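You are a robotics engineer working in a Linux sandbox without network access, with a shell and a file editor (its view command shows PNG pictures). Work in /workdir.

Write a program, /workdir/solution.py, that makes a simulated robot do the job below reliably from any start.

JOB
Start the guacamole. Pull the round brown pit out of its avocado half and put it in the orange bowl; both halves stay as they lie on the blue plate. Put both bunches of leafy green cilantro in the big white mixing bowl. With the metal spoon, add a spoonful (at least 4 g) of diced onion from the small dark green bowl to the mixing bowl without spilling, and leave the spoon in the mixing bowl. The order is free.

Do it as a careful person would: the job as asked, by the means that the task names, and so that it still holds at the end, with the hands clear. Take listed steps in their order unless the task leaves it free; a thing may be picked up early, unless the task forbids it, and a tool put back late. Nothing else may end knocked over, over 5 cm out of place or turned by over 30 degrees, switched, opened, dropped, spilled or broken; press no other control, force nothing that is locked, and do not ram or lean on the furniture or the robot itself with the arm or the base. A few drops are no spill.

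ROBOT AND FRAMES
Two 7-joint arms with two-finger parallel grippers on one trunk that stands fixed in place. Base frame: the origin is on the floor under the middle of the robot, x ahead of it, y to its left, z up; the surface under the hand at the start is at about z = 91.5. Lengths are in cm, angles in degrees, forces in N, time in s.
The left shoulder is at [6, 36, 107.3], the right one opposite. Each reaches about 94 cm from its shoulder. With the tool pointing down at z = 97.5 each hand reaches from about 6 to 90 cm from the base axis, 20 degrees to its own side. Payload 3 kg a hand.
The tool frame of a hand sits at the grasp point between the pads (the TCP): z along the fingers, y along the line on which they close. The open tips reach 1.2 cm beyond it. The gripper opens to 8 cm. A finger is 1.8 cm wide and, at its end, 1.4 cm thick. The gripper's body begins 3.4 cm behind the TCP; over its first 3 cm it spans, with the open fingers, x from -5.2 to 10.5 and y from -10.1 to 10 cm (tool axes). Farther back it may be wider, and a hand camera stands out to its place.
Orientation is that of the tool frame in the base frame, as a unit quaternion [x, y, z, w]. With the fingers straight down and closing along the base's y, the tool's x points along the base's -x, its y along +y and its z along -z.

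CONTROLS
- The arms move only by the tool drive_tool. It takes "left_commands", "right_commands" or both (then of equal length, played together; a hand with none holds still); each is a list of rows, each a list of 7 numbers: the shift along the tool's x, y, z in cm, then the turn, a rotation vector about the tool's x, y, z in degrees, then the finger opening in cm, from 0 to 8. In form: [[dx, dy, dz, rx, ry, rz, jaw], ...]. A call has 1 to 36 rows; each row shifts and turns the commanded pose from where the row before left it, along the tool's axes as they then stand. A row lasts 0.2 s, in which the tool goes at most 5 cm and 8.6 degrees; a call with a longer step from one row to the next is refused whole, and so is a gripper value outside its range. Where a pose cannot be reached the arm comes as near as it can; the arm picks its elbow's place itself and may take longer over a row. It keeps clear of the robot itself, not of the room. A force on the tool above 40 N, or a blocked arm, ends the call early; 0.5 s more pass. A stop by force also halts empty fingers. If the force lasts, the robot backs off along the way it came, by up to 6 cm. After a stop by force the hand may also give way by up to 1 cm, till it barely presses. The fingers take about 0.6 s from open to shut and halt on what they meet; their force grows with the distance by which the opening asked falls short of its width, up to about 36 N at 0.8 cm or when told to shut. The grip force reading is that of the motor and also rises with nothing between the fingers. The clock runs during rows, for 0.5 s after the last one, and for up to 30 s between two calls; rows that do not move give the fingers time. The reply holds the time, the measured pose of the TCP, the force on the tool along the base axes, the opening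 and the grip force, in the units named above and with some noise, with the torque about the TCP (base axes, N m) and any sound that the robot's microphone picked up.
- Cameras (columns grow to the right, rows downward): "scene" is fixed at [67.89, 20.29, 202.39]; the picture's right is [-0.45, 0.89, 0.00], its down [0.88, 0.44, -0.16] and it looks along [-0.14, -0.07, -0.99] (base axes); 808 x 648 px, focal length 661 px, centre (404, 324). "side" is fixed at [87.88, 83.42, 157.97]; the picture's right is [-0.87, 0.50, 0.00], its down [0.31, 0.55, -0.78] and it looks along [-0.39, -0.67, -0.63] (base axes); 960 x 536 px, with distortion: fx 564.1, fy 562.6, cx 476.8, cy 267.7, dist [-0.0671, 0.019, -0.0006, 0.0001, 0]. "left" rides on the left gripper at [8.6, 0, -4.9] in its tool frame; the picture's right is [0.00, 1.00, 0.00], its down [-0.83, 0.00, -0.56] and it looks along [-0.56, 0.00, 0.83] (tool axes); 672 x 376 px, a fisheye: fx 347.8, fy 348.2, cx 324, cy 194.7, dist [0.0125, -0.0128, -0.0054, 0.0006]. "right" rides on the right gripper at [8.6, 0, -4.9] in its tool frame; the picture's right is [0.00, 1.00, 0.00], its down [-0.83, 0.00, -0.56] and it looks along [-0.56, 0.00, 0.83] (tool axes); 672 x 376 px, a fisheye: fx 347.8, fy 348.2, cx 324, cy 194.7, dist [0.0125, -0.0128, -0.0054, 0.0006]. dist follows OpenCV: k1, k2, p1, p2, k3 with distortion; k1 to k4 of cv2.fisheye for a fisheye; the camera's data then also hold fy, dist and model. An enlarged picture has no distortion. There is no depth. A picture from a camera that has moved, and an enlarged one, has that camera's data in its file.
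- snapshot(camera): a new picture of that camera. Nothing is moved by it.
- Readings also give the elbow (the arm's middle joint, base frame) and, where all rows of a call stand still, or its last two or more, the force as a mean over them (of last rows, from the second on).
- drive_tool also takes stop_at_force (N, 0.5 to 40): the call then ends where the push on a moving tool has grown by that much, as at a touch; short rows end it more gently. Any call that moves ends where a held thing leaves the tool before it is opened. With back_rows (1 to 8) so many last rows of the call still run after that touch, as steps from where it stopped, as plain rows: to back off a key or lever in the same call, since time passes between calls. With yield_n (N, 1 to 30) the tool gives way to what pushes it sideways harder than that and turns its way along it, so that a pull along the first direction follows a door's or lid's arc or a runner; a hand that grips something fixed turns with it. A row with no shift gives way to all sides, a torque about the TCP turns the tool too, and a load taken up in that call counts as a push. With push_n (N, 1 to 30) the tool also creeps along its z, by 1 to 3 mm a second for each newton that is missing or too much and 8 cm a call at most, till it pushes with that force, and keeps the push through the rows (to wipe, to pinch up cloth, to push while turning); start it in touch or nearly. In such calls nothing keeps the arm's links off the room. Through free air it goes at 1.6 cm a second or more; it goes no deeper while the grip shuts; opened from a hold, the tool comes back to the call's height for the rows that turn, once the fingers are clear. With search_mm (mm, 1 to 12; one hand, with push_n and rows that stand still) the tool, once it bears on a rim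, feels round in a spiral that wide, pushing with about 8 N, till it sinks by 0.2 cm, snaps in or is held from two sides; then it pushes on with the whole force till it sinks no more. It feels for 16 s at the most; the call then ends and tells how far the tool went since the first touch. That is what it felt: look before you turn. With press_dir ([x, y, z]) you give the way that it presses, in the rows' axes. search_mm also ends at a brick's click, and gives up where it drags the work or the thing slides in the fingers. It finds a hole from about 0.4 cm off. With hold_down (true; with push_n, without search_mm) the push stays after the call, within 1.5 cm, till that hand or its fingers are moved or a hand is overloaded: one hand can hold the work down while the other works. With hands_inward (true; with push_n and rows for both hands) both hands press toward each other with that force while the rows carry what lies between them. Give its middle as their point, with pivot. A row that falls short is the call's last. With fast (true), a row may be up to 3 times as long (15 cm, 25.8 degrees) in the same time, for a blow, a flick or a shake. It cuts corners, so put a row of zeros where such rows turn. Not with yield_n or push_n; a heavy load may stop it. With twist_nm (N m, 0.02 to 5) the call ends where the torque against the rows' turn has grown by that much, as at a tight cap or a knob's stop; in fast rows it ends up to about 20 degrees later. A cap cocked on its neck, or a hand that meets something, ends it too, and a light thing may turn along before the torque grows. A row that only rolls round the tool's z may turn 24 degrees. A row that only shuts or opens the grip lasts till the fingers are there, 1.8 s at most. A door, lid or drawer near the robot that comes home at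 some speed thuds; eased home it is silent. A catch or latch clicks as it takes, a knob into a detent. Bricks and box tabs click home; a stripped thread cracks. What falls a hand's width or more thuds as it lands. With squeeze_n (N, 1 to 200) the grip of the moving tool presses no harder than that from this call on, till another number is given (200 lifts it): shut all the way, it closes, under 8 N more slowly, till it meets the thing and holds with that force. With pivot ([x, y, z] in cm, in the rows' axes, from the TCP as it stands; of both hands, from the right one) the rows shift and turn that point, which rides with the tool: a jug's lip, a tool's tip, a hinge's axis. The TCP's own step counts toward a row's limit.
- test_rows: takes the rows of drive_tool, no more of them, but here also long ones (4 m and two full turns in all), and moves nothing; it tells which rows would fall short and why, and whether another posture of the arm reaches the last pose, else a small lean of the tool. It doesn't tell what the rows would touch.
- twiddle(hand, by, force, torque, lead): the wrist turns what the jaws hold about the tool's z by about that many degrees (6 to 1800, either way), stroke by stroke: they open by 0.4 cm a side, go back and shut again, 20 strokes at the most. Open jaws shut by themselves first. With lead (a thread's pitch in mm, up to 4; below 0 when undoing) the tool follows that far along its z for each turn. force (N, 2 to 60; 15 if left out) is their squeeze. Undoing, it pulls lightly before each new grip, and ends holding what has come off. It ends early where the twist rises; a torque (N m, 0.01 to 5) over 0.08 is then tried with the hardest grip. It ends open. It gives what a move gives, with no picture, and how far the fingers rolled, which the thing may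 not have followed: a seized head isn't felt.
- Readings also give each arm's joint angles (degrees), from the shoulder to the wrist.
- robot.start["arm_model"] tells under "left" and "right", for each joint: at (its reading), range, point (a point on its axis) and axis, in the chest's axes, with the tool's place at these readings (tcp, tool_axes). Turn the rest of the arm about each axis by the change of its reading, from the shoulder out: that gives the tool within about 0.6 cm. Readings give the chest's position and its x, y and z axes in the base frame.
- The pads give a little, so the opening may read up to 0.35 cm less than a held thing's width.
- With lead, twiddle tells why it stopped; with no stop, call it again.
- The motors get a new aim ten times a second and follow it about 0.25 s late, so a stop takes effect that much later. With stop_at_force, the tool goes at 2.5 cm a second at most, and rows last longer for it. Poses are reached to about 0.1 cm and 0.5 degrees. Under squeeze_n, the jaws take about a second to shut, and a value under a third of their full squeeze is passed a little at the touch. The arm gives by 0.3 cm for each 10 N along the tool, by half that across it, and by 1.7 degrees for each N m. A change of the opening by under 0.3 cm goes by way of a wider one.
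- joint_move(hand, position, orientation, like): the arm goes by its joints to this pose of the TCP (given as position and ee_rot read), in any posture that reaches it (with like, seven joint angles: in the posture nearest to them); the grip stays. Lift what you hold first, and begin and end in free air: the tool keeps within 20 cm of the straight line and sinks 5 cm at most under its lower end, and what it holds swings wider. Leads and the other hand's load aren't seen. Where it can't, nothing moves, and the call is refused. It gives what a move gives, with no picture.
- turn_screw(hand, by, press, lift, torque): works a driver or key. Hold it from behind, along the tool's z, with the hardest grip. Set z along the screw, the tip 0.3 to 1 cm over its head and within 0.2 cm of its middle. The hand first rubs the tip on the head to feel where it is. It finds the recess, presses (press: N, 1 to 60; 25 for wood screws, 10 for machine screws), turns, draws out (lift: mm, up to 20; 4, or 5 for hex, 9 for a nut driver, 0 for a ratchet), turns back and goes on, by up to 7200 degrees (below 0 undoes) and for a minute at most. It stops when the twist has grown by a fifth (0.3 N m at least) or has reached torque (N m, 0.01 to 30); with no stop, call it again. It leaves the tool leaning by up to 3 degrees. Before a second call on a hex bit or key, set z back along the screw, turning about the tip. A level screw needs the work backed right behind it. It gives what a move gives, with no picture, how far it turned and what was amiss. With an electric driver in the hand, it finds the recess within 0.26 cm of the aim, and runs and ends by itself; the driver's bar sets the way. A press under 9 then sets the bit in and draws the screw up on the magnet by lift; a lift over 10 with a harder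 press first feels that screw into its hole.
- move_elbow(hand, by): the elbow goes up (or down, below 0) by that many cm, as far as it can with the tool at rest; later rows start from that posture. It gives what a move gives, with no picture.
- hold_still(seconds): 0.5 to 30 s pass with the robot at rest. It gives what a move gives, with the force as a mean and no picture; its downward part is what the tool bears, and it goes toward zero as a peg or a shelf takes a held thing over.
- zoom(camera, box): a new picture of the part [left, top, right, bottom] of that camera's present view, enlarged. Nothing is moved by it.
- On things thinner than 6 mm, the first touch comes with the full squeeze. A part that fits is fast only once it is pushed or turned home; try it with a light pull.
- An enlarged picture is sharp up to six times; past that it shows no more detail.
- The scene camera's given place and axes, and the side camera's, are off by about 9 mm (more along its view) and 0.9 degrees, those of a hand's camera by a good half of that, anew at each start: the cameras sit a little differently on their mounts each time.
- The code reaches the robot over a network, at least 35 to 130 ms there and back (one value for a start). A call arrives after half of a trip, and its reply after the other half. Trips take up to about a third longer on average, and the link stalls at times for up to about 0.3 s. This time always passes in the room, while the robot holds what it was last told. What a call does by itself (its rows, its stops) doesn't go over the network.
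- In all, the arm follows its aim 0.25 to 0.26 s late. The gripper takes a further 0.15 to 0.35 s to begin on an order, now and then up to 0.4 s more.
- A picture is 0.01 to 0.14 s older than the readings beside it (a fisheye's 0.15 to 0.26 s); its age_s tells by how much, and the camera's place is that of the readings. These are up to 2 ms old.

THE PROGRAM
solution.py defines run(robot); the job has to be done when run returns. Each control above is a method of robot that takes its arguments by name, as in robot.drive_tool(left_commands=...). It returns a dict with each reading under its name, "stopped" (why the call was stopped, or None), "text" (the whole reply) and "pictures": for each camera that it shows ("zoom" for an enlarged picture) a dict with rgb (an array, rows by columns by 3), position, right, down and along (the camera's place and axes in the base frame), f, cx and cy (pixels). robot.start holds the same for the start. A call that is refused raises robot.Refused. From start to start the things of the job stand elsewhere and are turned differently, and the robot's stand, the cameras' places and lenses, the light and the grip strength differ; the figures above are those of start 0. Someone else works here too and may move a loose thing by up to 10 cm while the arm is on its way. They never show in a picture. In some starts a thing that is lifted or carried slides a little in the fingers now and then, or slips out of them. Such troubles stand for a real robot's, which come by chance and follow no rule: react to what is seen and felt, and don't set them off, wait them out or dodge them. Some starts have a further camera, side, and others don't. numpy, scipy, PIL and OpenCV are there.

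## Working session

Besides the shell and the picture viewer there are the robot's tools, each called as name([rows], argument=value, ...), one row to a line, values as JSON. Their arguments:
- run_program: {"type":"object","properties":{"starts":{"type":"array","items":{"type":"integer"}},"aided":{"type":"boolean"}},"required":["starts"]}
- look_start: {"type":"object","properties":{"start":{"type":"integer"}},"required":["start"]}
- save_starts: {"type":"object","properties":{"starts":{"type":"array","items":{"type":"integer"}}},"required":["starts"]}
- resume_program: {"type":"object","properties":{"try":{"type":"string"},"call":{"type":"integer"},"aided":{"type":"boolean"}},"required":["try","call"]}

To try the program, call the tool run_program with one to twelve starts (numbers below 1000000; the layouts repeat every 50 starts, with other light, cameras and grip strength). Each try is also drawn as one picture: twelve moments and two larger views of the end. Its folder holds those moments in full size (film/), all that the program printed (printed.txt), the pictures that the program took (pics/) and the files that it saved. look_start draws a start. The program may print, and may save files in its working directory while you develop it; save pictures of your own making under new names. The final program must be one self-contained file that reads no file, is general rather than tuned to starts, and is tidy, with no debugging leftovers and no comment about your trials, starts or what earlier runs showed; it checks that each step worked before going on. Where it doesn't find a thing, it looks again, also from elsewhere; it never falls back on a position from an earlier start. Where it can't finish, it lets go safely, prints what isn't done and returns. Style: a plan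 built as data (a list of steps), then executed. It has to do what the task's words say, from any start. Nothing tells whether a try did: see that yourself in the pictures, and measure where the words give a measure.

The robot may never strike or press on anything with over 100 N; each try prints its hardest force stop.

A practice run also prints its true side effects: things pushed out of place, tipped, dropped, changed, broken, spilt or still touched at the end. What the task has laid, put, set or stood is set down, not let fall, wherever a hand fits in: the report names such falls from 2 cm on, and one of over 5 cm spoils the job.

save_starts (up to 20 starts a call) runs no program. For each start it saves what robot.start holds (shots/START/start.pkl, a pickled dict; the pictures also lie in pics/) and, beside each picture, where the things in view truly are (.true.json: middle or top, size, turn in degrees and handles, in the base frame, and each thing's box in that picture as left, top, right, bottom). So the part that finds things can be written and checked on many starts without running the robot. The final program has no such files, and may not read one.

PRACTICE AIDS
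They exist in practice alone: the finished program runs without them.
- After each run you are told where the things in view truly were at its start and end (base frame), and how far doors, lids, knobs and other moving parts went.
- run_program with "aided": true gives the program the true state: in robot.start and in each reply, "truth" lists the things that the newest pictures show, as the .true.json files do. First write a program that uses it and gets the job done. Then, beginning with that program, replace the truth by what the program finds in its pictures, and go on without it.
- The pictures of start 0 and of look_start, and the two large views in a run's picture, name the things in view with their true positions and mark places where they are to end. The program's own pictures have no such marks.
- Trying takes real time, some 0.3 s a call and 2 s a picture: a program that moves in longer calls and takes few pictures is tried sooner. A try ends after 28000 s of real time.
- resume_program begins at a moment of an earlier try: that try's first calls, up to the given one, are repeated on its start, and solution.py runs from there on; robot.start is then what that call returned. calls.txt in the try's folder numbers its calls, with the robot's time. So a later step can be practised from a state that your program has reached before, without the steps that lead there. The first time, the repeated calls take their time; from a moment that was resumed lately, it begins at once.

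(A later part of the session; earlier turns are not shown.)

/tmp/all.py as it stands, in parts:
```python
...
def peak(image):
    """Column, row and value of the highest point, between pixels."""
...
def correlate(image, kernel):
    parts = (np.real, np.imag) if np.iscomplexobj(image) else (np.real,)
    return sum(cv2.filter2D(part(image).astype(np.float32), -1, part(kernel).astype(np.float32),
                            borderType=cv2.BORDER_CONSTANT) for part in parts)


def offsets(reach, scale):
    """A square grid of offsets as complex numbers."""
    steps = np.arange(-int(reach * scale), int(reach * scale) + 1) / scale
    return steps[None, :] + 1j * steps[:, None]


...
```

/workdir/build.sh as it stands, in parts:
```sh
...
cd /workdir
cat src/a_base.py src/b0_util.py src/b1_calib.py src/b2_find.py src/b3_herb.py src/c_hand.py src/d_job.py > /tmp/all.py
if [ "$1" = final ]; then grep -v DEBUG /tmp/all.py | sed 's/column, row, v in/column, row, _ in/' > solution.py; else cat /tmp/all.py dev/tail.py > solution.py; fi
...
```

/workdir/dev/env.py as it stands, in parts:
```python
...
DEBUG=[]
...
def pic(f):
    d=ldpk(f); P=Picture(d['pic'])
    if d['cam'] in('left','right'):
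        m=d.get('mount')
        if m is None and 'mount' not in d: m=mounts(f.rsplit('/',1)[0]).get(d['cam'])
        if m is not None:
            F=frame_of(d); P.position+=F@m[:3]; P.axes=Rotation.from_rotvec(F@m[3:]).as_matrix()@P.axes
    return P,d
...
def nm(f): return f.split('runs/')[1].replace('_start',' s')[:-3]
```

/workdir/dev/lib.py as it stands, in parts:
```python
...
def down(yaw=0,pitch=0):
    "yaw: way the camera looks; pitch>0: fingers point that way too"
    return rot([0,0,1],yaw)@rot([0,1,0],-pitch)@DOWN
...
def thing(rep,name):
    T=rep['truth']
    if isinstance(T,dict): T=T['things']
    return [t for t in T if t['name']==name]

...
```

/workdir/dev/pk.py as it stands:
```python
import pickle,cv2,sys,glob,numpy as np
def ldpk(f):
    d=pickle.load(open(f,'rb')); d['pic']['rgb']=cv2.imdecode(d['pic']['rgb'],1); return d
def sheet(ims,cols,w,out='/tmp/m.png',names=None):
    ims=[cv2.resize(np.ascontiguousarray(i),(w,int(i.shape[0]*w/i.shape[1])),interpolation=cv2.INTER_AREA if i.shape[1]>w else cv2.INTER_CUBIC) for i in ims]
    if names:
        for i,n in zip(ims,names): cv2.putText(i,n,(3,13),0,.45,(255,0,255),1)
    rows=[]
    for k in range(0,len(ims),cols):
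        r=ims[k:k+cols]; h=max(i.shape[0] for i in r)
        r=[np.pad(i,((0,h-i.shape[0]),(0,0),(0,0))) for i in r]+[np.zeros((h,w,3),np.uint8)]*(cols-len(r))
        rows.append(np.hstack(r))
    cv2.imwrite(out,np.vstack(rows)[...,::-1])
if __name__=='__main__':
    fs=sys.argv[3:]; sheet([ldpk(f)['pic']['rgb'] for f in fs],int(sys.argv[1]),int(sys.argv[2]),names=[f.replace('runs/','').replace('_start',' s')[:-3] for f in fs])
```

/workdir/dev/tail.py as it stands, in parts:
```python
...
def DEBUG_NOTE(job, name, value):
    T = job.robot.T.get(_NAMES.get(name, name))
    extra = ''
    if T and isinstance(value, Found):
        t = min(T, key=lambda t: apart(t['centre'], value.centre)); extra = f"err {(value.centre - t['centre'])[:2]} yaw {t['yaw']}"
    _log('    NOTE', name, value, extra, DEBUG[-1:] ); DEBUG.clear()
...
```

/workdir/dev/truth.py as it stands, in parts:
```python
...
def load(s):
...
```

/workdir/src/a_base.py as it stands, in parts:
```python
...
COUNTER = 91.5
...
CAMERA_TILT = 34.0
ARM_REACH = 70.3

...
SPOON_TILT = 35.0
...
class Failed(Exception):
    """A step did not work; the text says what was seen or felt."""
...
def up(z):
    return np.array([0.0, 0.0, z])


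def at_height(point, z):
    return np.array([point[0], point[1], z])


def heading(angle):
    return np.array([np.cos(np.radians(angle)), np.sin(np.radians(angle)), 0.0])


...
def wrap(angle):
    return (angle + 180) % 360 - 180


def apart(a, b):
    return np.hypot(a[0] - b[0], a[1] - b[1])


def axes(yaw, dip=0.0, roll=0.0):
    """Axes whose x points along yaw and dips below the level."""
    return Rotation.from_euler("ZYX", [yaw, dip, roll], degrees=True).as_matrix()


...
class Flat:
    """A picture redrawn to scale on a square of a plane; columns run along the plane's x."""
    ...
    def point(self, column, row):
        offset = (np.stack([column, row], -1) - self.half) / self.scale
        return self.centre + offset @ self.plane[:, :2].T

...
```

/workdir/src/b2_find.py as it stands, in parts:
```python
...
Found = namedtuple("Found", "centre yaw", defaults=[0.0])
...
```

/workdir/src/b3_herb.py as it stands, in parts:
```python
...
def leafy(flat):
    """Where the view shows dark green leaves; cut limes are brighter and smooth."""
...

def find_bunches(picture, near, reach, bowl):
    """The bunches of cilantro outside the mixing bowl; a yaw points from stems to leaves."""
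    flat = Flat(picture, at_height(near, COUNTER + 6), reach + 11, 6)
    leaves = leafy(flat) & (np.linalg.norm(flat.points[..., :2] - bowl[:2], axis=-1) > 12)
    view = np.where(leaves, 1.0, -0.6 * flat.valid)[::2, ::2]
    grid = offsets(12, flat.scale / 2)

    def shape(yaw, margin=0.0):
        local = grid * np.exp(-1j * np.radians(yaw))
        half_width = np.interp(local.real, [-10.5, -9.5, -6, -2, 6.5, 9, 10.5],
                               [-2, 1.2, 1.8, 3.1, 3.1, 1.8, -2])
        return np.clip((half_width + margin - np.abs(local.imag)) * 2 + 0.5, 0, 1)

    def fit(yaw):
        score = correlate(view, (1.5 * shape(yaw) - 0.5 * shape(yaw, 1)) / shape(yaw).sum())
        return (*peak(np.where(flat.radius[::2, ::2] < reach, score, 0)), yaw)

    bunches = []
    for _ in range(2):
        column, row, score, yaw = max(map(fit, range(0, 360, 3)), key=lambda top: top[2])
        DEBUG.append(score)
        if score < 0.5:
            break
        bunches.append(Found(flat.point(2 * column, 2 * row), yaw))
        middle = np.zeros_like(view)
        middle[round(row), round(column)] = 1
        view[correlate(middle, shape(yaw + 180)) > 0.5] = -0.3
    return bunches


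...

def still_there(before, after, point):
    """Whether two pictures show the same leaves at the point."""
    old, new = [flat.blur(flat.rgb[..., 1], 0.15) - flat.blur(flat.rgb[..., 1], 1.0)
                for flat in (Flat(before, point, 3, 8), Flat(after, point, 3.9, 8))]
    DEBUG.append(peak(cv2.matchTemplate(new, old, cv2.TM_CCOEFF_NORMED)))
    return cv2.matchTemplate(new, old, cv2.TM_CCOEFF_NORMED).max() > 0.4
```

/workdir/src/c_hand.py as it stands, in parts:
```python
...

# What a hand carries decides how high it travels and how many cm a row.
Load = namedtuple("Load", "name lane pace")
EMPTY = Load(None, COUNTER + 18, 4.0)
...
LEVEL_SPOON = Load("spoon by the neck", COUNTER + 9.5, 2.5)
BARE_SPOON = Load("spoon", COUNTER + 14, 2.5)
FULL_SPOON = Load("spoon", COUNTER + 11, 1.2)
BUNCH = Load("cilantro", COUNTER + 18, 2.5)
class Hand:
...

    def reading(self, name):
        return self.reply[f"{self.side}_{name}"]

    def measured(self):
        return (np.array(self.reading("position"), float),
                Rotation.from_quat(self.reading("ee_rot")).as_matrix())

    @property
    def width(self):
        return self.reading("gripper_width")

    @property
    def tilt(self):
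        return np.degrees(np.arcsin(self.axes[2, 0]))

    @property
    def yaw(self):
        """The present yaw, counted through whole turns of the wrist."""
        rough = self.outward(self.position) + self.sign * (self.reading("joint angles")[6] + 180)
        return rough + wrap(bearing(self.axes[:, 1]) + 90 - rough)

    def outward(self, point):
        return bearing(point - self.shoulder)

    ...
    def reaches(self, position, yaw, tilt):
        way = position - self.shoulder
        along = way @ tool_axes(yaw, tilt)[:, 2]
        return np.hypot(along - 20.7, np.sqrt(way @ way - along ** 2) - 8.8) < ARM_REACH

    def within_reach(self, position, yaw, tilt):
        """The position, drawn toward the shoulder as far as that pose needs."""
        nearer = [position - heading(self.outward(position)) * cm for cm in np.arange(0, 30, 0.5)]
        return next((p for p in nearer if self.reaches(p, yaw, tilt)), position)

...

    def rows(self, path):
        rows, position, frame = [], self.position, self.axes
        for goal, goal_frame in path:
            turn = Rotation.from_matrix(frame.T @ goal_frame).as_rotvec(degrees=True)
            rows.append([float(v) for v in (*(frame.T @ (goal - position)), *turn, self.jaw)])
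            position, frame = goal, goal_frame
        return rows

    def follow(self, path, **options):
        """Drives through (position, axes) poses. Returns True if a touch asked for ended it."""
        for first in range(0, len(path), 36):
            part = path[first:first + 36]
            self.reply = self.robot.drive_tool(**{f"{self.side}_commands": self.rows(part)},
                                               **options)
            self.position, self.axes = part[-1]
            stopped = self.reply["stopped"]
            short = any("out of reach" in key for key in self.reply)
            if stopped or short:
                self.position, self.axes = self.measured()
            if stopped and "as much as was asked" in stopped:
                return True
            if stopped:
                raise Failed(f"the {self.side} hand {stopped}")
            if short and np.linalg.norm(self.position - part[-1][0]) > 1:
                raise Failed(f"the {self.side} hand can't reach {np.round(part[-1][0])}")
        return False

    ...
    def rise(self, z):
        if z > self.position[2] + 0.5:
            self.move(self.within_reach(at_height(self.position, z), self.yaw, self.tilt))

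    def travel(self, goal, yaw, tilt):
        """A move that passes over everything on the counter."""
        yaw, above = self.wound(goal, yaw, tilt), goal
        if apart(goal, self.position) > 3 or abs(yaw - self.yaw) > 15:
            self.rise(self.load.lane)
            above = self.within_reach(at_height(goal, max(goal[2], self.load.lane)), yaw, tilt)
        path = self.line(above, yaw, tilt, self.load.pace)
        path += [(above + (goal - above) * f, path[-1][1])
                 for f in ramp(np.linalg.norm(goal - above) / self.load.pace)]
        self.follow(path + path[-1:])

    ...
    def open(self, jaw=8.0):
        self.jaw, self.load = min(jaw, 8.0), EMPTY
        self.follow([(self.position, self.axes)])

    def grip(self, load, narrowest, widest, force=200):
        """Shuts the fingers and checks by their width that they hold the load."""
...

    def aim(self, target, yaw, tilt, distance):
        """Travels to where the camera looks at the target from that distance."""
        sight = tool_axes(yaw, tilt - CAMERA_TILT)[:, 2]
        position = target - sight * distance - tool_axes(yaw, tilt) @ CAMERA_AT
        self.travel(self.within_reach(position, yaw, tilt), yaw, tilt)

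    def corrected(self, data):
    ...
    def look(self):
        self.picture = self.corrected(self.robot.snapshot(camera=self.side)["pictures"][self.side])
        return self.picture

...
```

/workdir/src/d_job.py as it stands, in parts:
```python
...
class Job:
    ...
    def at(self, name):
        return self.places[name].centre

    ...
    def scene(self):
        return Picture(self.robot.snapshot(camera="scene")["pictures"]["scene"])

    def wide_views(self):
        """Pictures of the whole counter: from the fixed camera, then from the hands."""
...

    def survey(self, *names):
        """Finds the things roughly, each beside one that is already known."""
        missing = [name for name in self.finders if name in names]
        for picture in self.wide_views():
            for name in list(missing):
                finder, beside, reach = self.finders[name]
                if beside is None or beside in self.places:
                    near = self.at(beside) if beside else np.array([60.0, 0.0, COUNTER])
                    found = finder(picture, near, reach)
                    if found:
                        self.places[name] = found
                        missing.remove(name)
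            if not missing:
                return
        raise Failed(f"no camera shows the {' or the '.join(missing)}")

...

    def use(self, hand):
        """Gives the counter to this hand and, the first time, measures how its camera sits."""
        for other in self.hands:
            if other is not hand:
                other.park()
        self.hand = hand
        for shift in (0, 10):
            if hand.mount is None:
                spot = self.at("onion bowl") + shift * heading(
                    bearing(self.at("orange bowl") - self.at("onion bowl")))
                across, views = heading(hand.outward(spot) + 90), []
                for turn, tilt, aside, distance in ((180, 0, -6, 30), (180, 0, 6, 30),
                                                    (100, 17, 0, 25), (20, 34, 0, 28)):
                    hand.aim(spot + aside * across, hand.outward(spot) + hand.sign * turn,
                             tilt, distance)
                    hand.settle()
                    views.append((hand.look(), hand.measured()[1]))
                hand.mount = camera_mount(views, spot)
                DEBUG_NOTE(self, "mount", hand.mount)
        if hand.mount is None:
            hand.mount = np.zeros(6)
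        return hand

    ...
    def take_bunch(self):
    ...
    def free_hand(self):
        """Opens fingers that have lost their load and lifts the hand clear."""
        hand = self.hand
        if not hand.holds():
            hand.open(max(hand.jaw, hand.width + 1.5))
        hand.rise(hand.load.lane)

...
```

View /tmp/m.png

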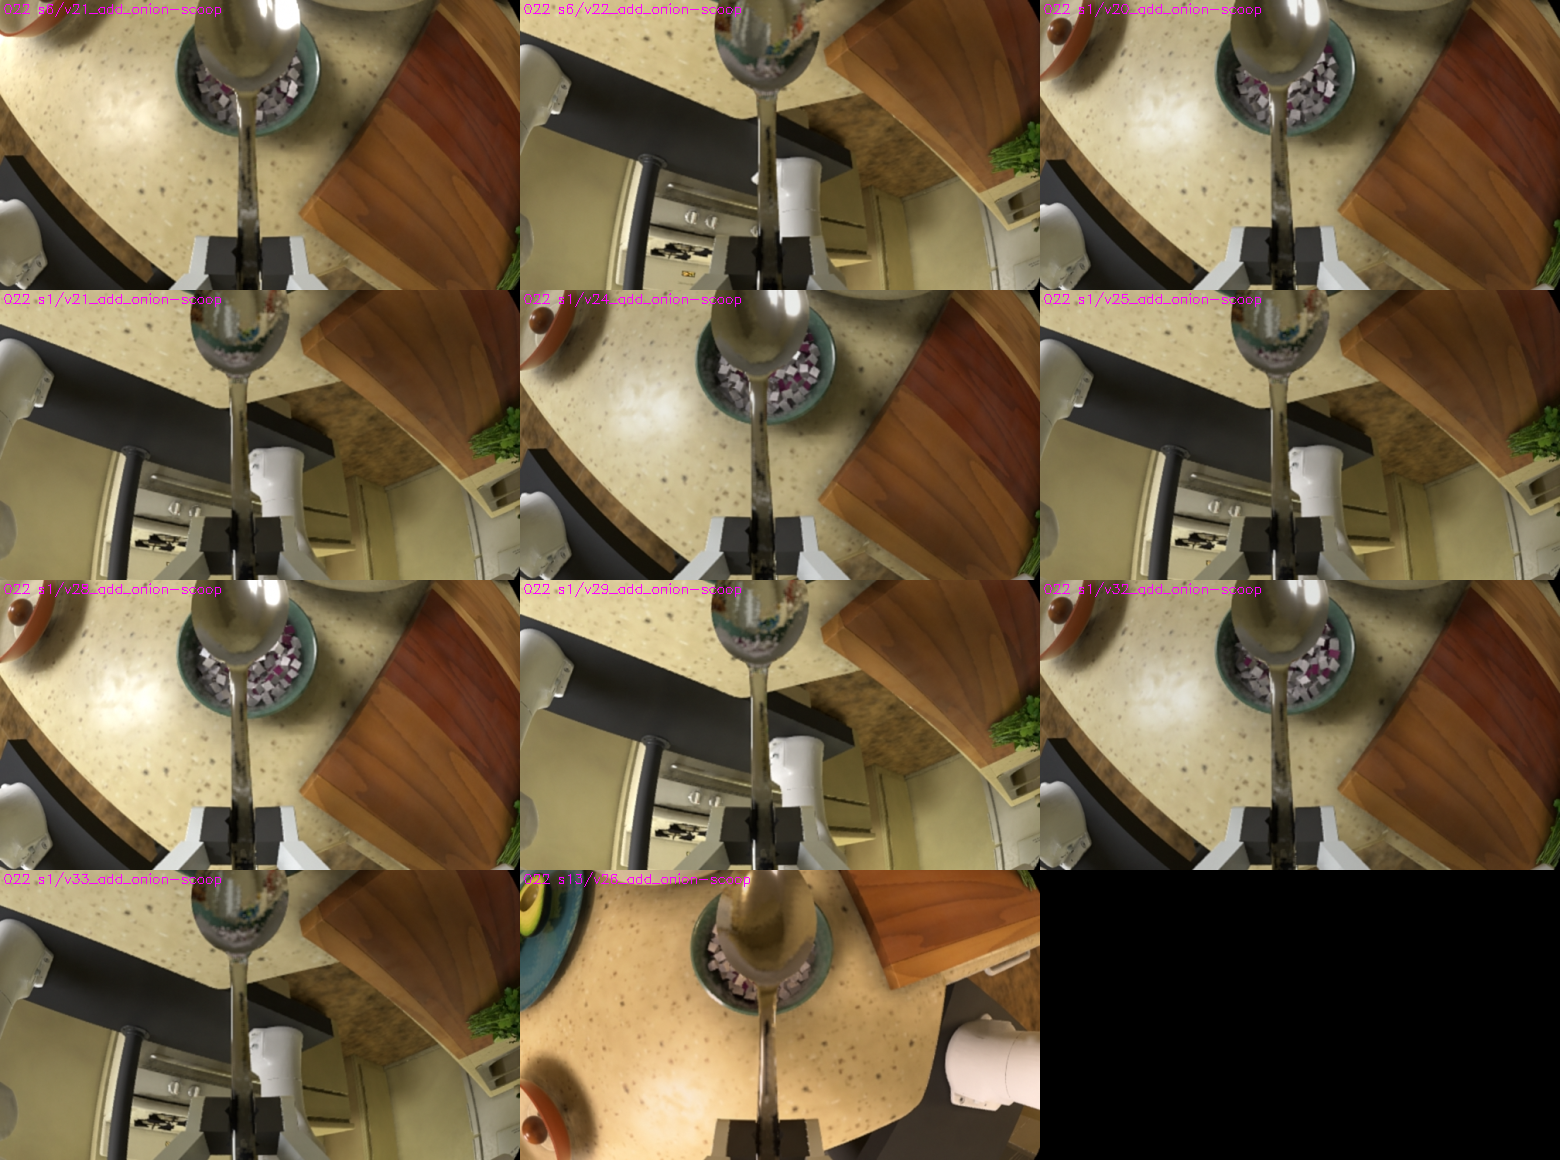

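```bash
cd /workdir; grep -v '^#[0-9]* v' runs/022_start13/log.txt | sed 's/np.float[0-9]*//g; s/Found(centre=array//' | awk '/left the tool/{f=1} f' | cut -c1-170 | head -48; ls runs/022_start13/*take_bunch.pk | head -12
```

```text
#177 311.9 move<rise<sight<approach<hold_spoon_over<scoop<add_onion [ 42.99 -21.8  114.9 ] w 0.0 F [0.4, -0.3, -0.4] [ -35  -60   60  141    4   66 -105] stopped in row 7
#178 313.1 open<free_hand [ 42.99 -21.8  114.9 ] w 1.5 F [0.4, 0.3, -0.7] [ -35  -60   60  141    4   66 -105]  
#179 314.1 open<free_hand<let_go [ 42.99 -21.8  114.89] w 3.01 F [0.5, 0.4, -0.1] [ -35  -60   60  141    4   66 -105]  
#180 319.0 travel<park<wide_views<survey<take_bunch [ 35.21 -48.12 126.3 ] w 3.01 F [-0.2, 0.4, 0.1] [-77 -53  30 126  24 102 -52]  
#182 327.1 travel<approach<take_bunch [ 23.43 -67.73 111.39] w 8.02 F [-0.2, -0.3, -0.2] [ -48  -52  -15  163  -12   43 -183]  
    NOTE cilantro ([ 28.02, -62.51,  97.5 ]), yaw=318.0) err [0.92 2.09] yaw 135.0 [(0.724877)]
#184 329.1 travel<approach<take_bunch [ 28.16 -62.72 111.33] w 8.02 F [0.1, 0.0, 0.1] [ -41  -55  -11  165   -8   44 -183]  
    NOTE cilantro ([ 24.92, -66.45,  97.5 ]), yaw=345) err [2.32 1.55] yaw 135.0 [(0.48807785)]
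#186 337.6 travel<approach<take_bunch [ 25.71 -65.59 111.31] w 8.02 F [-0.3, 0.4, 0.2] [-120  -37   44  135   36   98   25]  
#187 340.9 travel<approach<take_bunch [ 24.94 -66.55 111.36] w 8.02 F [0.0, 0.2, -1.0] [-126  -65   42  152   63   90   84]  
    NOTE cilantro ([ 27.96, -62.33,  97.5 ]), yaw=315.0) err [0.86 2.27] yaw 135.0 [(0.7666632)]
#189 349.2 travel<approach<take_bunch [ 27.41 -63.3  111.42] w 8.02 F [-0.1, -0.4, -0.2] [ -69  -48   24  156   -5   59 -112]  
#190 352.4 travel<approach<take_bunch [ 28.04 -62.33 111.28] w 8.02 F [0.3, -0.2, -0.6] [ -42  -56   -9  166   -8   45 -179]  
    NOTE cilantro ([ 25.03, -66.49,  97.5 ]), yaw=345) err [-2.07 -1.89] yaw 135.0 [(0.48496726)]
#192 360.6 travel<approach<take_bunch [ 25.76 -65.65 111.39] w 8.02 F [0.1, -0.5, -0.6] [-121  -39   43  136   39   98   30]  
#193 363.8 travel<approach<take_bunch [ 25.2  -66.53 111.46] w 8.02 F [0.6, -0.1, -0.2] [-126  -66   42  152   63   90   84]  
    NOTE cilantro ([ 27.96, -62.35,  97.5 ]), yaw=317.25) err [0.86 2.25] yaw 135.0 [(0.77071637)]
#195 365.1 open<free_hand [ 25.19 -66.53 111.46] w 8.02 F [0.2, -0.5, -0.2] [-126  -66   42  152   63   90   84]  
#196 372.9 travel<aim<bunches_are_in_bowl [ 45.16 -47.52 113.61] w 8.02 F [0.3, -0.5, 0.4] [-63 -34  54 132 -12  77 -76]  
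#197 377.1 travel<aim<bunches_are_in_bowl [ 53.57 -39.27 114.26] w 8.02 F [0.2, 0.1, -0.2] [  -6  -31    1  156  -16   10 -161]  
    NOTE mixing bowl ([ 61.04, -41.2 ,  91.5 ]), yaw=0.0) err [-0.16 -0.5 ] yaw 135.0 [(0.6286068)]
    NOTE leaf area 0.0  []
#199 383.7 travel<park<wide_views<survey<take_bunch [ 35.24 -48.   126.23] w 8.02 F [0.2, 0.2, 0.1] [-59 -47  22 128  16  97 -42]  
#201 391.4 travel<approach<take_bunch [ 23.61 -67.42 111.4 ] w 8.02 F [0.5, 0.2, 1.2] [ -35  -56  -27  162  -27   47 -171]  
    NOTE cilantro ([ 28.15, -62.64,  97.5 ]), yaw=318.0) err [1.05 1.96] yaw 135.0 [(0.73786885)]
#203 393.5 travel<approach<take_bunch [ 28.45 -62.77 111.43] w 8.02 F [0.6, -0.1, -0.3] [ -28  -57  -23  164  -25   48 -170]  
    NOTE cilantro ([ 25.02, -66.49,  97.5 ]), yaw=345) err [-2.08 -1.89] yaw 135.0 [(0.48317933)]
#205 401.7 travel<approach<take_bunch [ 25.8  -65.63 111.24] w 8.02 F [-0.2, -0.2, -0.2] [-91 -28  21 137  26  89  37]  
#206 405.1 travel<approach<take_bunch [ 25.03 -66.56 111.23] w 8.02 F [0.8, -0.5, -0.7] [-100  -51   28  155   48   70   96]  
    NOTE cilantro ([ 28.08, -62.4 ,  97.5 ]), yaw=316.5) err [0.98 2.2 ] yaw 135.0 [(0.7594363)]
#208 413.4 travel<approach<take_bunch [ 27.54 -63.3  111.36] w 8.02 F [-0.5, 0.2, 0.0] [ -51  -44    9  155  -20   61 -101]  
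#209 416.6 travel<approach<take_bunch [ 28.2  -62.33 111.35] w 8.02 F [-0.3, -0.8, 0.3] [ -29  -58  -21  165  -24   48 -169]  
    NOTE cilantro ([ 24.93, -66.4 ,  97.5 ]), yaw=345) err [-2.17 -1.8 ] yaw 135.0 [(0.49778357)]
#211 424.8 travel<approach<take_bunch [ 25.71 -65.58 111.34] w 8.02 F [0.2, 0.0, 0.0] [-92 -29  21 138  28  88  41]  
#212 428.0 travel<approach<take_bunch [ 25.07 -66.34 111.29] w 8.02 F [0.1, 0.4, 0.3] [-102  -52   29  155   49   71   96]  
    NOTE cilantro ([ 31.37, -67.83,  97.5 ]), yaw=141) err [ 4.27 -3.23] yaw 135.0 [(0.78659594)]
#214 429.2 open<free_hand [ 25.07 -66.34 111.29] w 8.02 F [-0.5, -0.7, 0.7] [-102  -52   29  155   49   71   96]  
#215 437.0 travel<aim<bunches_are_in_bowl [ 45.44 -47.66 113.43] w 8.02 F [0.2, -0.4, 0.6] [-47 -24  41 131 -22  81 -67]  
#216 441.2 travel<aim<bunches_are_in_bowl [ 53.95 -39.87 114.28] w 8.02 F [1.0, -0.1, 0.3] [  -2  -30   -6  155  -25   11 -154]  
    NOTE mixing bowl ([ 61.05, -41.2 ,  91.5 ]), yaw=0.0) err [-0.15 -0.5 ] yaw 135.0 [(0.64919984)]
    NOTE leaf area 0.0  []
#218 447.8 travel<park<wide_views<survey<take_bunch [ 35.11 -47.97 126.  ] w 8.02 F [0.3, 0.4, 0.3] [-47 -44  15 129  10  95 -35]  
#220 455.6 travel<approach<take_bunch [ 23.65 -67.67 111.41] w 8.02 F [0.4, -0.7, -0.5] [ -25  -59  -35  161  -38   52 -163]  
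    NOTE cilantro ([ 27.96, -62.47,  97.5 ]), yaw=318.0) err [0.86 2.13] yaw 135.0 [(0.69926655)]
#222 457.6 travel<approach<take_bunch [ 28.21 -62.32 111.27] w 8.02 F [0.5, 0.7, -0.2] [ -20  -62  -30  164  -34   52 -163]  
    NOTE cilantro ([ 24.87, -66.33,  97.5 ]), yaw=345) err [2.27 1.67] yaw 135.0 [(0.49252105)]
#224 465.9 travel<approach<take_bunch [ 25.69 -65.39 111.4 ] w 8.02 F [0.1, 0.3, -0.5] [-74 -27   6 138  21  86  43]  
#225 469.3 travel<approach<take_bunch [ 24.9  -66.3  111.37] w 8.02 F [0.8, -0.5, -0.1] [-87 -48  18 156  39  63 103]  
runs/022_start13/v101_take_bunch.pk
runs/022_start13/v102_take_bunch.pk
runs/022_start13/v103_take_bunch.pk
runs/022_start13/v104_take_bunch.pk
runs/022_start13/v105_take_bunch.pk
runs/022_start13/v108_take_bunch.pk
runs/022_start13/v109_take_bunch.pk
runs/022_start13/v110_take_bunch.pk
runs/022_start13/v111_take_bunch.pk
runs/022_start13/v112_take_bunch.pk
runs/022_start13/v115_take_bunch.pk
runs/022_start13/v116_take_bunch.pk
```

```bash
cd /workdir; python3 - <<'EOF'
import re
s=open('src/b3_herb.py').read()
a=s.index('def find_bunches'); b=s.index('def still_there')
new='''def bunch_shape(yaw, gap, margin=0.0):
    """The outline, at 3 pixels a cm, of a bunch or of two that lie side by side, gap apart."""
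    local = offsets(12, 3) * np.exp(-1j * np.radians(yaw))
    half_width = np.interp(local.real, [-10.5, -9.5, -6, -2, 6.5, 9, 10.5],
                           [-2, 1.2, 1.8, 3.1, 3.1, 1.8, -2])
    return np.clip((half_width + margin - np.abs(np.abs(local.imag) - gap / 2)) * 2 + 0.5, 0, 1)


def find_cilantro(picture, near, reach, bowl):
    """Where to grip the bunch nearest to the mixing bowl; the yaw points from stems to leaves."""
    flat = Flat(picture, at_height(near, COUNTER + 6), reach + 11, 6)
    leaves = leafy(flat) & (np.linalg.norm(flat.points[..., :2] - bowl[:2], axis=-1) > 12)
    view = np.where(leaves, 1.0, -0.6 * flat.valid)[::2, ::2]

    def fit(gap):
        tops = []
        for yaw in range(0, 360, 3):
            kernel = 1.5 * bunch_shape(yaw, gap) - 0.5 * bunch_shape(yaw, gap, 1)
            score = correlate(view, kernel / bunch_shape(yaw, 0).sum())
            tops.append((*peak(np.where(flat.radius[::2, ::2] < reach, score, 0)), yaw))
        column, row, score, yaw = max(tops, key=lambda top: top[2])
        return Found(flat.point(2 * column, 2 * row), yaw), score, (round(row), round(column))

    pair, together, _ = fit(5.7)
    first, first_score, pixel = fit(0)
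    middle = np.zeros_like(view)
    middle[pixel] = 1
    view[correlate(middle, bunch_shape(first.yaw + 180, 0)) > 0.5] = -0.1
    second, second_score, _ = fit(0)
    DEBUG.append(np.array([together, first_score, second_score]))
    if together > max(1.15, 0.9 * (first_score + second_score)):
        grips = [Found(pair.centre + side * heading(pair.yaw + 90), pair.yaw) for side in (-5.1, 5.1)]
    else:
        grips = [first] * bool(first_score > 0.5) + [second] * bool(second_score > 0.5)
    if not grips:
        return None
    centre, yaw = min(grips, key=lambda grip: apart(grip.centre, bowl))
    return Found(centre - 1.8 * heading(yaw), yaw)


'''
open('src/b3_herb.py','w').write(s[:a]+new+s[b:])
EOF
cat dev/truth.py | head -30; ls runs/021_start2 | tr '\n' ' '
cat > /tmp/t1.py <<'EOF'
exec(open('/workdir/dev/env.py').read())
fs=[f for r in sorted(glob.glob('/workdir/runs/022_start*')) for f in sorted(glob.glob(r+'/v*take_bunch.pk'))[:7]+sorted(glob.glob(r+'/v*take_bunch-survey.pk'))[:2]+sorted(glob.glob(r+'/v*take_bunch.pk'))[-3:]]
for f in fs:
    P,d=pic(f); T=d['T']; bowl=np.array(T['mixing bowl'][0]['centre'])
    B=sorted([t for t in T['cilantro bunch'] if apart(t['centre'],bowl)>15],key=lambda t:apart(t['centre'],bowl))
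    if not B: continue
    c=np.array(B[0]['centre']); y=B[0]['yaw']+180
    t=time.time(); r=find_cilantro(P,c,13,bowl)
    print(nm(f),len(B),'z%.0f'%P.position[2],None if r is None else (((r.centre-c)@axes(y))[:2],round(wrap(r.yaw-y))),DEBUG[-1],round(time.time()-t,1))
EOF
python3 /tmp/t1.py
```

```text
import json,pickle,glob,numpy as np
def load(s):
    d=pickle.load(open(f'/workdir/shots/{s}/start.pkl','rb'))
    T={}
    for c in d['pictures']:
        for t in json.load(open(f'/workdir/shots/{s}/pics/000_{c}.true.json'))['things']:
            T[(t['name'],tuple(t['centre']))]=t
    out={}
    for k in sorted(T): out.setdefault(k[0],[]).append(T[k])
    return d,out
calls.txt film film.png log.txt mounts.pkl pics printed.txt solution.py v01_scene.pk v02_calleft0.pk v03_calleft1.pk v04_calleft2.pk v05_pit9.pk v06_pit3.pk v07_pitshut.pk v08_pitup.pk v09_orange.pk v10_pitin.pk v11_spoonfar.pk v12_spoonfar_z.pk v13_spoonnear.pk v14_spoonshut.pk v15_onion.pk v16_load.pk v17_overmix.pk v18_count.pk v19_count_z.pk v20_spoonin.pk v21_calright0.pk v22_calright1.pk v23_calright2.pk v24_herbfar0.pk v25_herbnear0.pk v26_herbup0.pk v27_herbover0.pk v28_sceneover0.pk v29_herbin0.pk v30_herbfar1.pk v31_herbnear1.pk v32_herbup1.pk v33_herbover1.pk v34_sceneover1.pk v35_herbin1.pk v36_end.pk 022 s1/v40_take_bunch 2 z120 (array([-1.31,  2.21]), 6) [1.61 0.82 0.82] 0.6
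022 s1/v41_take_bunch 2 z112 (array([4.69, 2.75]), -165) [1.39 0.75 0.67] 0.6
022 s1/v49_take_bunch 2 z120 None [0.04 0.04 0.01] 0.6
022 s1/v50_take_bunch 2 z112 None [0. 0. 0.] 0.6
022 s1/v62_take_bunch 2 z120 (array([-1.73,  1.04]), 11) [1.4  0.75 0.74] 0.6
022 s1/v63_take_bunch 2 z129 (array([-1.66,  0.77]), 11) [1.41 0.8  0.73] 0.6
022 s1/v64_take_bunch 2 z138 (array([-1.91,  0.51]), 14) [1.44 0.81 0.76] 0.6
022 s1/v35_take_bunch-survey 2 z195 (array([-1.71,  2.42]), 6) [1.71 0.9  0.86] 0.6
022 s1/v48_take_bunch-survey 2 z195 (array([-2.15, -0.89]), 13) [0.47 0.78 0.02] 0.6
022 s1/v83_take_bunch 2 z120 (array([-1.17, -1.59]), 8) [1.12 0.7  0.59] 0.6
022 s1/v89_take_bunch 2 z120 (array([-0.76, -1.65]), 8) [1.12 0.69 0.59] 0.6
022 s1/v95_take_bunch 2 z120 (array([-0.71, -1.68]), 8) [1.12 0.68 0.6 ] 0.6
022 s13/v101_take_bunch 2 z120 (array([3.86, 2.49]), -174) [1.48 0.8  0.72] 0.6
022 s13/v102_take_bunch 2 z120 (array([-1.21,  2.24]), 3) [1.62 0.85 0.78] 0.6
022 s13/v103_take_bunch 2 z120 (array([-1.2 ,  2.43]), 3) [1.54 0.8  0.52] 0.6
022 s13/v104_take_bunch 2 z120 (array([-1.26,  2.31]), 3) [1.56 0.8  0.76] 0.7
022 s13/v105_take_bunch 2 z120 (array([-1. ,  2.4]), 3) [1.55 0.82 0.53] 0.6
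022 s13/v108_take_bunch 2 z120 (array([-1.35,  2.04]), 6) [1.5  0.79 0.71] 0.6
022 s13/v109_take_bunch 2 z120 (array([-1.23,  2.26]), 3) [1.6  0.84 0.77] 0.6
022 s13/v100_take_bunch-survey 2 z203 (array([ 0.54, -5.51]), 9) [0.42 0.7  0.01] 0.6
022 s13/v107_take_bunch-survey 2 z203 (array([ 0.21, -6.12]), 15) [0.39 0.67 0.  ] 0.6
022 s13/v96_take_bunch 2 z120 (array([-1.02,  2.39]), 3) [1.54 0.81 0.52] 0.6
022 s13/v97_take_bunch 2 z120 (array([-1.35,  2.1 ]), 6) [1.57 0.81 0.77] 0.6
022 s13/v98_take_bunch 2 z120 (array([-1.02,  2.37]), 3) [1.51 0.79 0.52] 0.7
022 s4/v40_take_bunch 2 z119 (array([-0.96,  2.61]), 3) [1.54 0.81 0.53] 0.7
022 s4/v41_take_bunch 2 z119 (array([-1.05,  2.53]), 3) [1.58 0.82 0.8 ] 0.7
022 s4/v42_take_bunch 2 z119 (array([-1.02,  2.57]), 3) [1.59 0.81 0.55] 0.7
022 s4/v43_take_bunch 2 z119 (array([-1.05,  2.53]), 3) [1.56 0.8  0.79] 0.6
022 s4/v44_take_bunch 2 z111 (array([-0.85,  2.8 ]), 0) [1.41 0.73 0.47] 0.6
022 s4/v50_take_bunch 2 z118 (array([-1.  ,  2.66]), 3) [1.54 0.81 0.53] 0.6
022 s4/v51_take_bunch 2 z118 (array([-0.82,  2.73]), 0) [1.55 0.79 0.78] 0.7
022 s4/v35_take_bunch-survey 2 z199 (array([0.17, 3.64]), 0) [1.73 0.87 0.89] 0.6
022 s4/v49_take_bunch-survey 2 z199 (array([0.25, 3.6 ]), -3) [1.73 0.87 0.89] 0.6
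022 s4/v82_take_bunch 1 z118 (array([-0.4 , -0.12]), 3) [0.57 0.85 0.  ] 0.6
022 s4/v83_take_bunch 1 z119 (array([-0.47, -0.1 ]), 3) [0.59 0.87 0.  ] 0.6
022 s4/v84_take_bunch 1 z111 (array([-0.45, -0.11]), 3) [0.54 0.84 0.04] 0.6
022 s6/v41_take_bunch 2 z120 (array([-1.26,  2.5 ]), 3) [1.57 0.82 0.8 ] 0.7
022 s6/v42_take_bunch 2 z120 (array([-1.14,  2.5 ]), 3) [1.59 0.82 0.81] 0.6
022 s6/v43_take_bunch 2 z112 (array([5.49, 2.84]), -171) [1.33 0.71 0.66] 0.6
022 s6/v47_take_bunch 1 z120 (array([-0.52, -0.12]), 3) [0.62 0.88 0.  ] 0.6
022 s6/v48_take_bunch 1 z120 (array([-0.54, -0.12]), 3) [0.57 0.86 0.  ] 0.6
022 s6/v49_take_bunch 1 z112 (array([-0.48, -0.17]), 3) [0.55 0.84 0.04] 0.7
022 s6/v36_take_bunch-survey 2 z230 (array([-3.46,  2.37]), 3) [1.69 0.87 0.89] 0.7
022 s6/v46_take_bunch-survey 1 z230 (array([-2.46,  0.36]), 3) [0.81 0.89 0.03] 0.7
022 s6/v47_take_bunch 1 z120 (array([-0.52, -0.12]), 3) [0.62 0.88 0.  ] 0.6
022 s6/v48_take_bunch 1 z120 (array([-0.54, -0.12]), 3) [0.57 0.86 0.  ] 0.6
022 s6/v49_take_bunch 1 z112 (array([-0.48, -0.17]), 3) [0.55 0.84 0.04] 0.6
```

```bash
cd /workdir; grep -v '^#[0-9]* v' runs/022_start13/log.txt | sed 's/np.float[0-9]*//g; s/Found(centre=array//' | awk '/#158 /{f=1} f' | cut -c1-170 | head -22; ls runs/022_start13/ | grep -E "v(59|6[0-9])"; python3 dev/pk.py 3 520 runs/022_start13/v46* runs/022_start13/v50* runs/022_start13/v6[0-6]* 2>&1 | tail -3
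```

```text
#158 288.3 travel<approach<hold_spoon_over<measure_grip<add_onion [ 56.34 -32.33 105.83] w 0.83 F [0.5, -0.9, 0.2] [ -67  -47   78  140    3   38 -106]  
    NOTE mixing bowl ([ 60.74, -40.47,  91.5 ]), yaw=0.0) err [-0.46  0.23] yaw 135.0 [(0.4465413)]
    NOTE grip [-0.47 12.89]  [(array([-0.47, 12.89, -0.07]), (0.5998560692001914))]
#160 292.2 travel<approach<hold_spoon_over<scoop<add_onion [ 42.31 -21.03 105.84] w 0.83 F [0.6, 0.5, -0.4] [-34 -59  70 149  10  58 -99]  
    NOTE onion bowl None  []
#162 294.3 move<rise<sight<approach<hold_spoon_over<scoop<add_onion [ 42.49 -21.15 114.82] w 0.83 F [0.7, 0.5, -0.5] [ -34  -60   60  141    5   67 -104]  
    NOTE onion bowl ([ 46.88, -30.19,  91.5 ]), yaw=0.0) err [-0.12 -0.09] yaw 135.0 [(0.39457387)]
#164 297.0 travel<approach<hold_spoon_over<scoop<add_onion [ 42.57 -21.18 105.88] w 0.83 F [-0.2, -0.3, -0.6] [-35 -59  70 149   9  57 -98]  
    NOTE onion bowl None  []
#166 299.1 move<rise<sight<approach<hold_spoon_over<scoop<add_onion [ 42.37 -21.1  114.83] w 0.83 F [0.2, -0.1, -0.7] [ -34  -61   60  141    5   67 -104]  
    NOTE onion bowl ([ 46.92, -30.22,  91.5 ]), yaw=0.0) err [-0.08 -0.12] yaw 135.0 [(0.40446505)]
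#168 301.6 travel<approach<hold_spoon_over<scoop<add_onion [ 42.51 -21.13 105.89] w 0.73 F [-0.2, 0.0, -0.6] [-35 -59  70 149   9  57 -98]  
    NOTE onion bowl None  []
#170 303.7 move<rise<sight<approach<hold_spoon_over<scoop<add_onion [ 42.37 -21.21 114.81] w 0.71 F [1.1, -0.2, -0.7] [ -34  -60   60  141    5   67 -104]  
    NOTE onion bowl None  []
#172 305.8 move<rise<sight<approach<hold_spoon_over<scoop<add_onion [ 42.31 -21.16 123.95] w 0.71 F [0.3, -0.4, -0.3] [ -36  -60   53  130    1   76 -110]  
    NOTE onion bowl None  []
    NOTE onion bowl ([ 47.63, -30.72,  91.5 ]), yaw=0.0) err [ 0.63 -0.62] yaw 135.0 [(0.61306465)]
#175 309.4 travel<approach<hold_spoon_over<scoop<add_onion [ 43.18 -21.56 105.75] w 0.64 F [0.7, -0.1, 0.4] [-36 -58  70 148   9  56 -98]  
    NOTE onion bowl None  []
#177 311.9 move<rise<sight<approach<hold_spoon_over<scoop<add_onion [ 42.99 -21.8  114.9 ] w 0.0 F [0.4, -0.3, -0.4] [ -35  -60   60  141    4   66 -105] stopped in row 7
#178 313.1 open<free_hand [ 42.99 -21.8  114.9 ] w 1.5 F [0.4, 0.3, -0.7] [ -35  -60   60  141    4   66 -105]  
v59_add_onion-scoop.pk
v60_add_onion-scoop.pk
v61_add_onion-scoop.pk
v62_add_onion-scoop.pk
v63_add_onion-measure_grip.pk
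v64_add_onion-scoop.pk
v65_add_onion-scoop.pk
v66_add_onion-scoop.pk
v67_add_onion-scoop.pk
v68_add_onion-scoop.pk
v69_add_onion-scoop.pk
```

View /tmp/m.png

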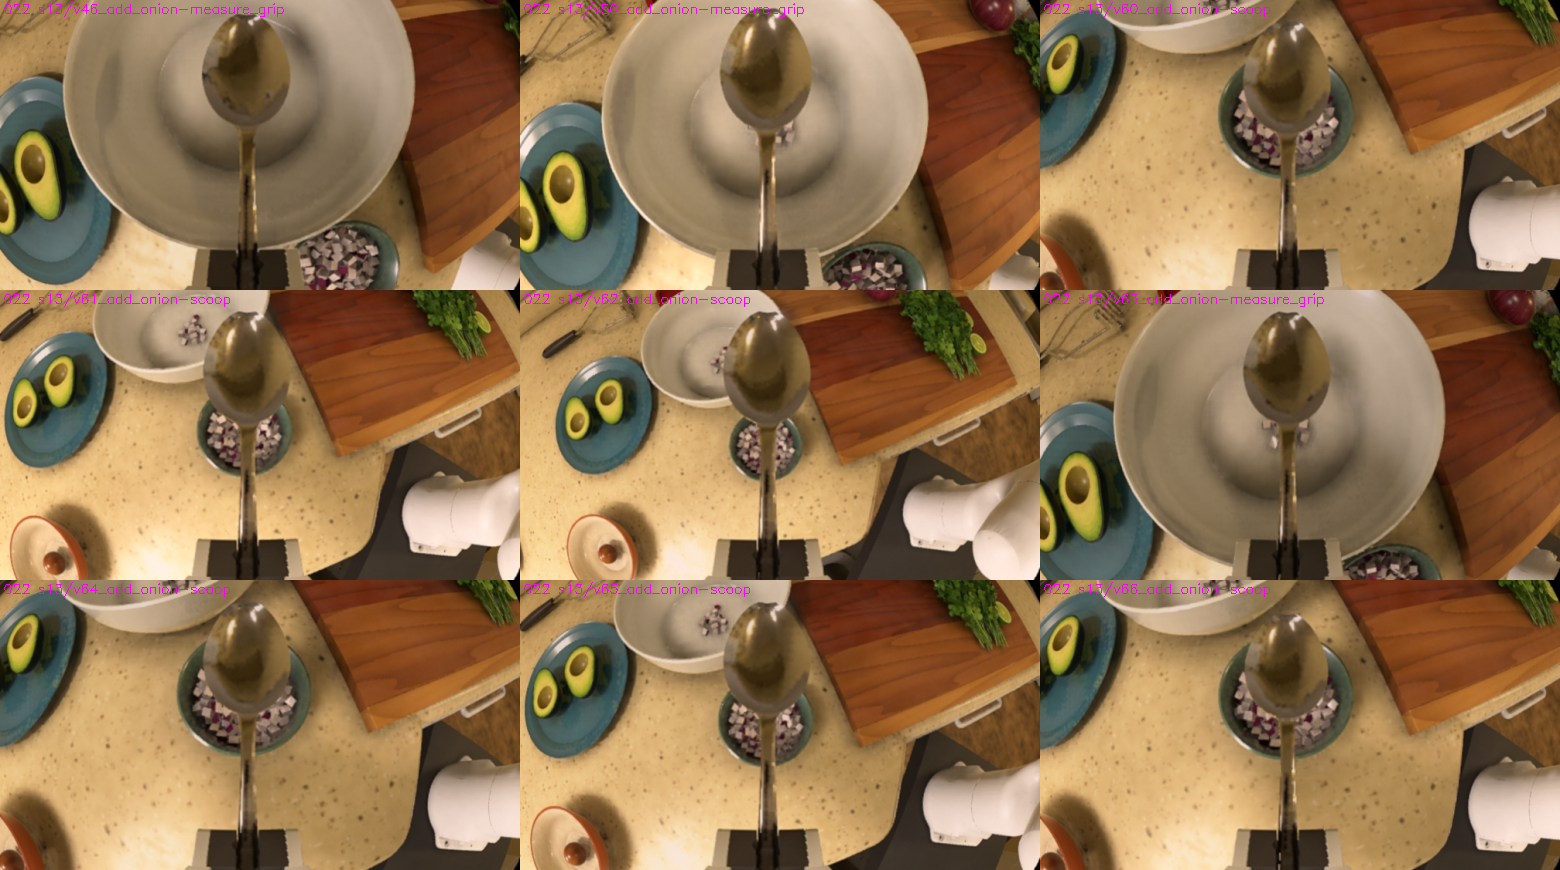

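```bash
cd /workdir; python3 - <<'EOF'
def sub(path, old, new, count=1):
    s=open(path).read()
    assert s.count(old)>=1, (path, old)
    open(path,'w').write(s.replace(old,new) if count==0 else s.replace(old,new,count))
H='src/c_hand.py'; J='src/d_job.py'; F='src/b2_find.py'
sub(H,'''# What a hand carries decides how high it travels and how many cm a row.
Load = namedtuple("Load", "name lane pace")''','''# What a hand carries decides how high it travels and how many cm a row; a long thing may hang down.
Load = namedtuple("Load", "name lane pace length", defaults=[0.0])''')
sub(H,'COUNTER + 14, 2.5)','COUNTER + 14, 2.5, 12.5)')
sub(H,'COUNTER + 11, 1.2)','COUNTER + 11, 1.2, 12.5)')
sub(H,'''    def outward(self, point):''','''    @property
    def lane(self):
        """The height at which the hand and its load pass over everything on the counter."""
        return self.load.lane + self.load.length * np.sin(np.radians(max(SPOON_TILT - self.tilt, 0)))

    def outward(self, point):''')
sub(H,'''    def rows(self, path):''','''    def short_steps(self, path):
        """The path, with every step cut to what a row can do."""
        steps, (position, frame) = [], (self.position, self.axes)
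        for goal, goal_frame in path:
            turn = Rotation.from_matrix(frame.T @ goal_frame).as_rotvec()
            parts = 1 + int(max(np.linalg.norm(goal - position) / 4.9,
                                np.degrees(np.linalg.norm(turn)) / 8.5))
            steps += [(position + (goal - position) * f, frame @ Rotation.from_rotvec(turn * f).as_matrix())
                      for f in np.arange(1, parts + 1) / parts]
            position, frame = goal, goal_frame
        return steps

    def rows(self, path):''')
sub(H,'''        for first in range(0, len(path), 36):
''','''        path = self.short_steps(path)
        for first in range(0, len(path), 36):
''')
sub(H,'''    def travel(self, goal, yaw, tilt):''','''    def raise_elbow(self):
        """Swings the elbow back up where the moves have let it drift aside."""
        line = self.position - WRIST * self.axes[:, 2] - self.shoulder
        out, top = [way - line * (way @ line) / (line @ line)
                    for way in (self.reading("elbow") - self.shoulder, up(1))]
        highest = np.linalg.norm(out) * np.linalg.norm(top)
        if out[2] < 0.8 * highest - 1:
            with suppress(self.robot.Refused):
                self.reply = self.robot.move_elbow(hand=self.side, by=float(0.97 * highest - out[2]))

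    def travel(self, goal, yaw, tilt):''')
sub(H,'''            self.rise(self.load.lane)
''','''            self.rise(self.lane)
            self.raise_elbow()
''')
sub(H,'along - 20.7,','along - WRIST,')
sub('src/a_base.py','ARM_REACH = 70.3','WRIST = 20.7\nARM_REACH = 70.3')
sub(J,'hand.rise(hand.load.lane)','hand.rise(hand.lane)')

s=open(J).read()
a=s.index('    def survey(self'); b=s.index('    def use(self')
s=s[:a]+'''    def survey(self, *needed, wanted=()):
        """Finds roughly those of the things that aren't known yet, each beside one that is."""
        views = self.wide_views()
        while any(name not in self.places for name in needed):
            picture = next(views, None)
            if picture is None:
                missing = " or the ".join(name for name in needed if name not in self.places)
                raise Failed(f"no camera shows the {missing}")
            for name, (finder, beside, reach) in self.finders.items():
                if name in (*needed, *wanted) and name not in self.places and (
                        beside is None or beside in self.places):
                    found = finder(picture, self.at(beside) if beside else AHEAD, reach)
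                    DEBUG_NOTE(self, name, found)
                    if found:
                        self.places[name] = found

    def spot(self, name, picture, reach=13):
        found = self.finders[name][0](picture, self.at(name), reach)
        DEBUG_NOTE(self, name, found)
        if found:
            self.places[name] = found
        return found

    def sight(self, name):
        """Finds a thing again, from farther off if need be. True if the hand's camera showed it."""
        hand = self.hand
        for lift in (0, 8, 8):
            hand.rise(hand.position[2] + lift)
            if self.spot(name, hand.look()):
                return True
        if not self.spot(name, self.scene(), 25):
            self.lost.add(name)
            raise Failed(f"the {name} isn't where it was")
        return False

    def approach(self, name, pose_for, slack):
        """Goes to the pose that suits a thing until a look from there shows it as expected."""
        for _ in range(5):
            expected = self.places[name]
            self.hand.travel(*pose_for(expected))
            if self.sight(name):
                seen = self.places[name]
                if apart(seen.centre, expected.centre) < slack and abs(wrap(seen.yaw - expected.yaw)) < 12:
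                    return seen
        raise Failed(f"the {name} can't be pinned down")

    def look_down_on(self, name, distance):
        """Finds a thing exactly from straight above, and leaves the camera there."""
        hand = self.hand
        self.approach(name, lambda thing: hand.view_pose(
            thing.centre, hand.outward(thing.centre) + 10 * hand.sign, CAMERA_TILT, distance), 4)
        return hand.picture

'''+s[b:]
open(J,'w').write(s)
sub(H,'''    def aim(self, target, yaw, tilt, distance):
        """Travels to where the camera looks at the target from that distance."""''','''    def view_pose(self, target, yaw, tilt, distance):
        """The pose from which the camera looks at the target from that distance."""''')
sub(H,'''        self.travel(self.within_reach(position, yaw, tilt), yaw, tilt)
''','''        return self.within_reach(position, yaw, tilt), yaw, tilt

    def aim(self, *view):
        self.travel(*self.view_pose(*view))
''')
EOF
grep -n "self.survey\|self.sight\|places" src/d_job.py
```

```text
23:        self.places = {}
41:        return self.places[name].centre
65:        while any(name not in self.places for name in needed):
68:                missing = " or the ".join(name for name in needed if name not in self.places)
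71:                if name in (*needed, *wanted) and name not in self.places and (
72:                        beside is None or beside in self.places):
76:                        self.places[name] = found
82:            self.places[name] = found
100:            expected = self.places[name]
102:            if self.sight(name):
103:                seen = self.places[name]
139:        self.survey("mixing bowl", "onion bowl", "orange bowl", "plate")
142:        return all(name in self.places for name in ("mixing bowl", "onion bowl", "orange bowl"))
147:        self.survey("plate", "pit", "orange bowl")
228:        self.places["spoon"] = Found(spoon.centre, spoon.yaw + 180)
231:        self.survey("onion bowl", "spoon")
249:        other = self.nearest("cilantro") if "cilantro" in self.places else hand
324:        self.sight("mixing bowl")
348:            self.places["cilantro"] = found
362:        self.sight("mixing bowl")
368:        self.survey("cilantro")
404:        bowl = self.places["mixing bowl"]
410:            hand.travel(*pose_over(self.places["mixing bowl"]))
419:        self.sight("mixing bowl")
```

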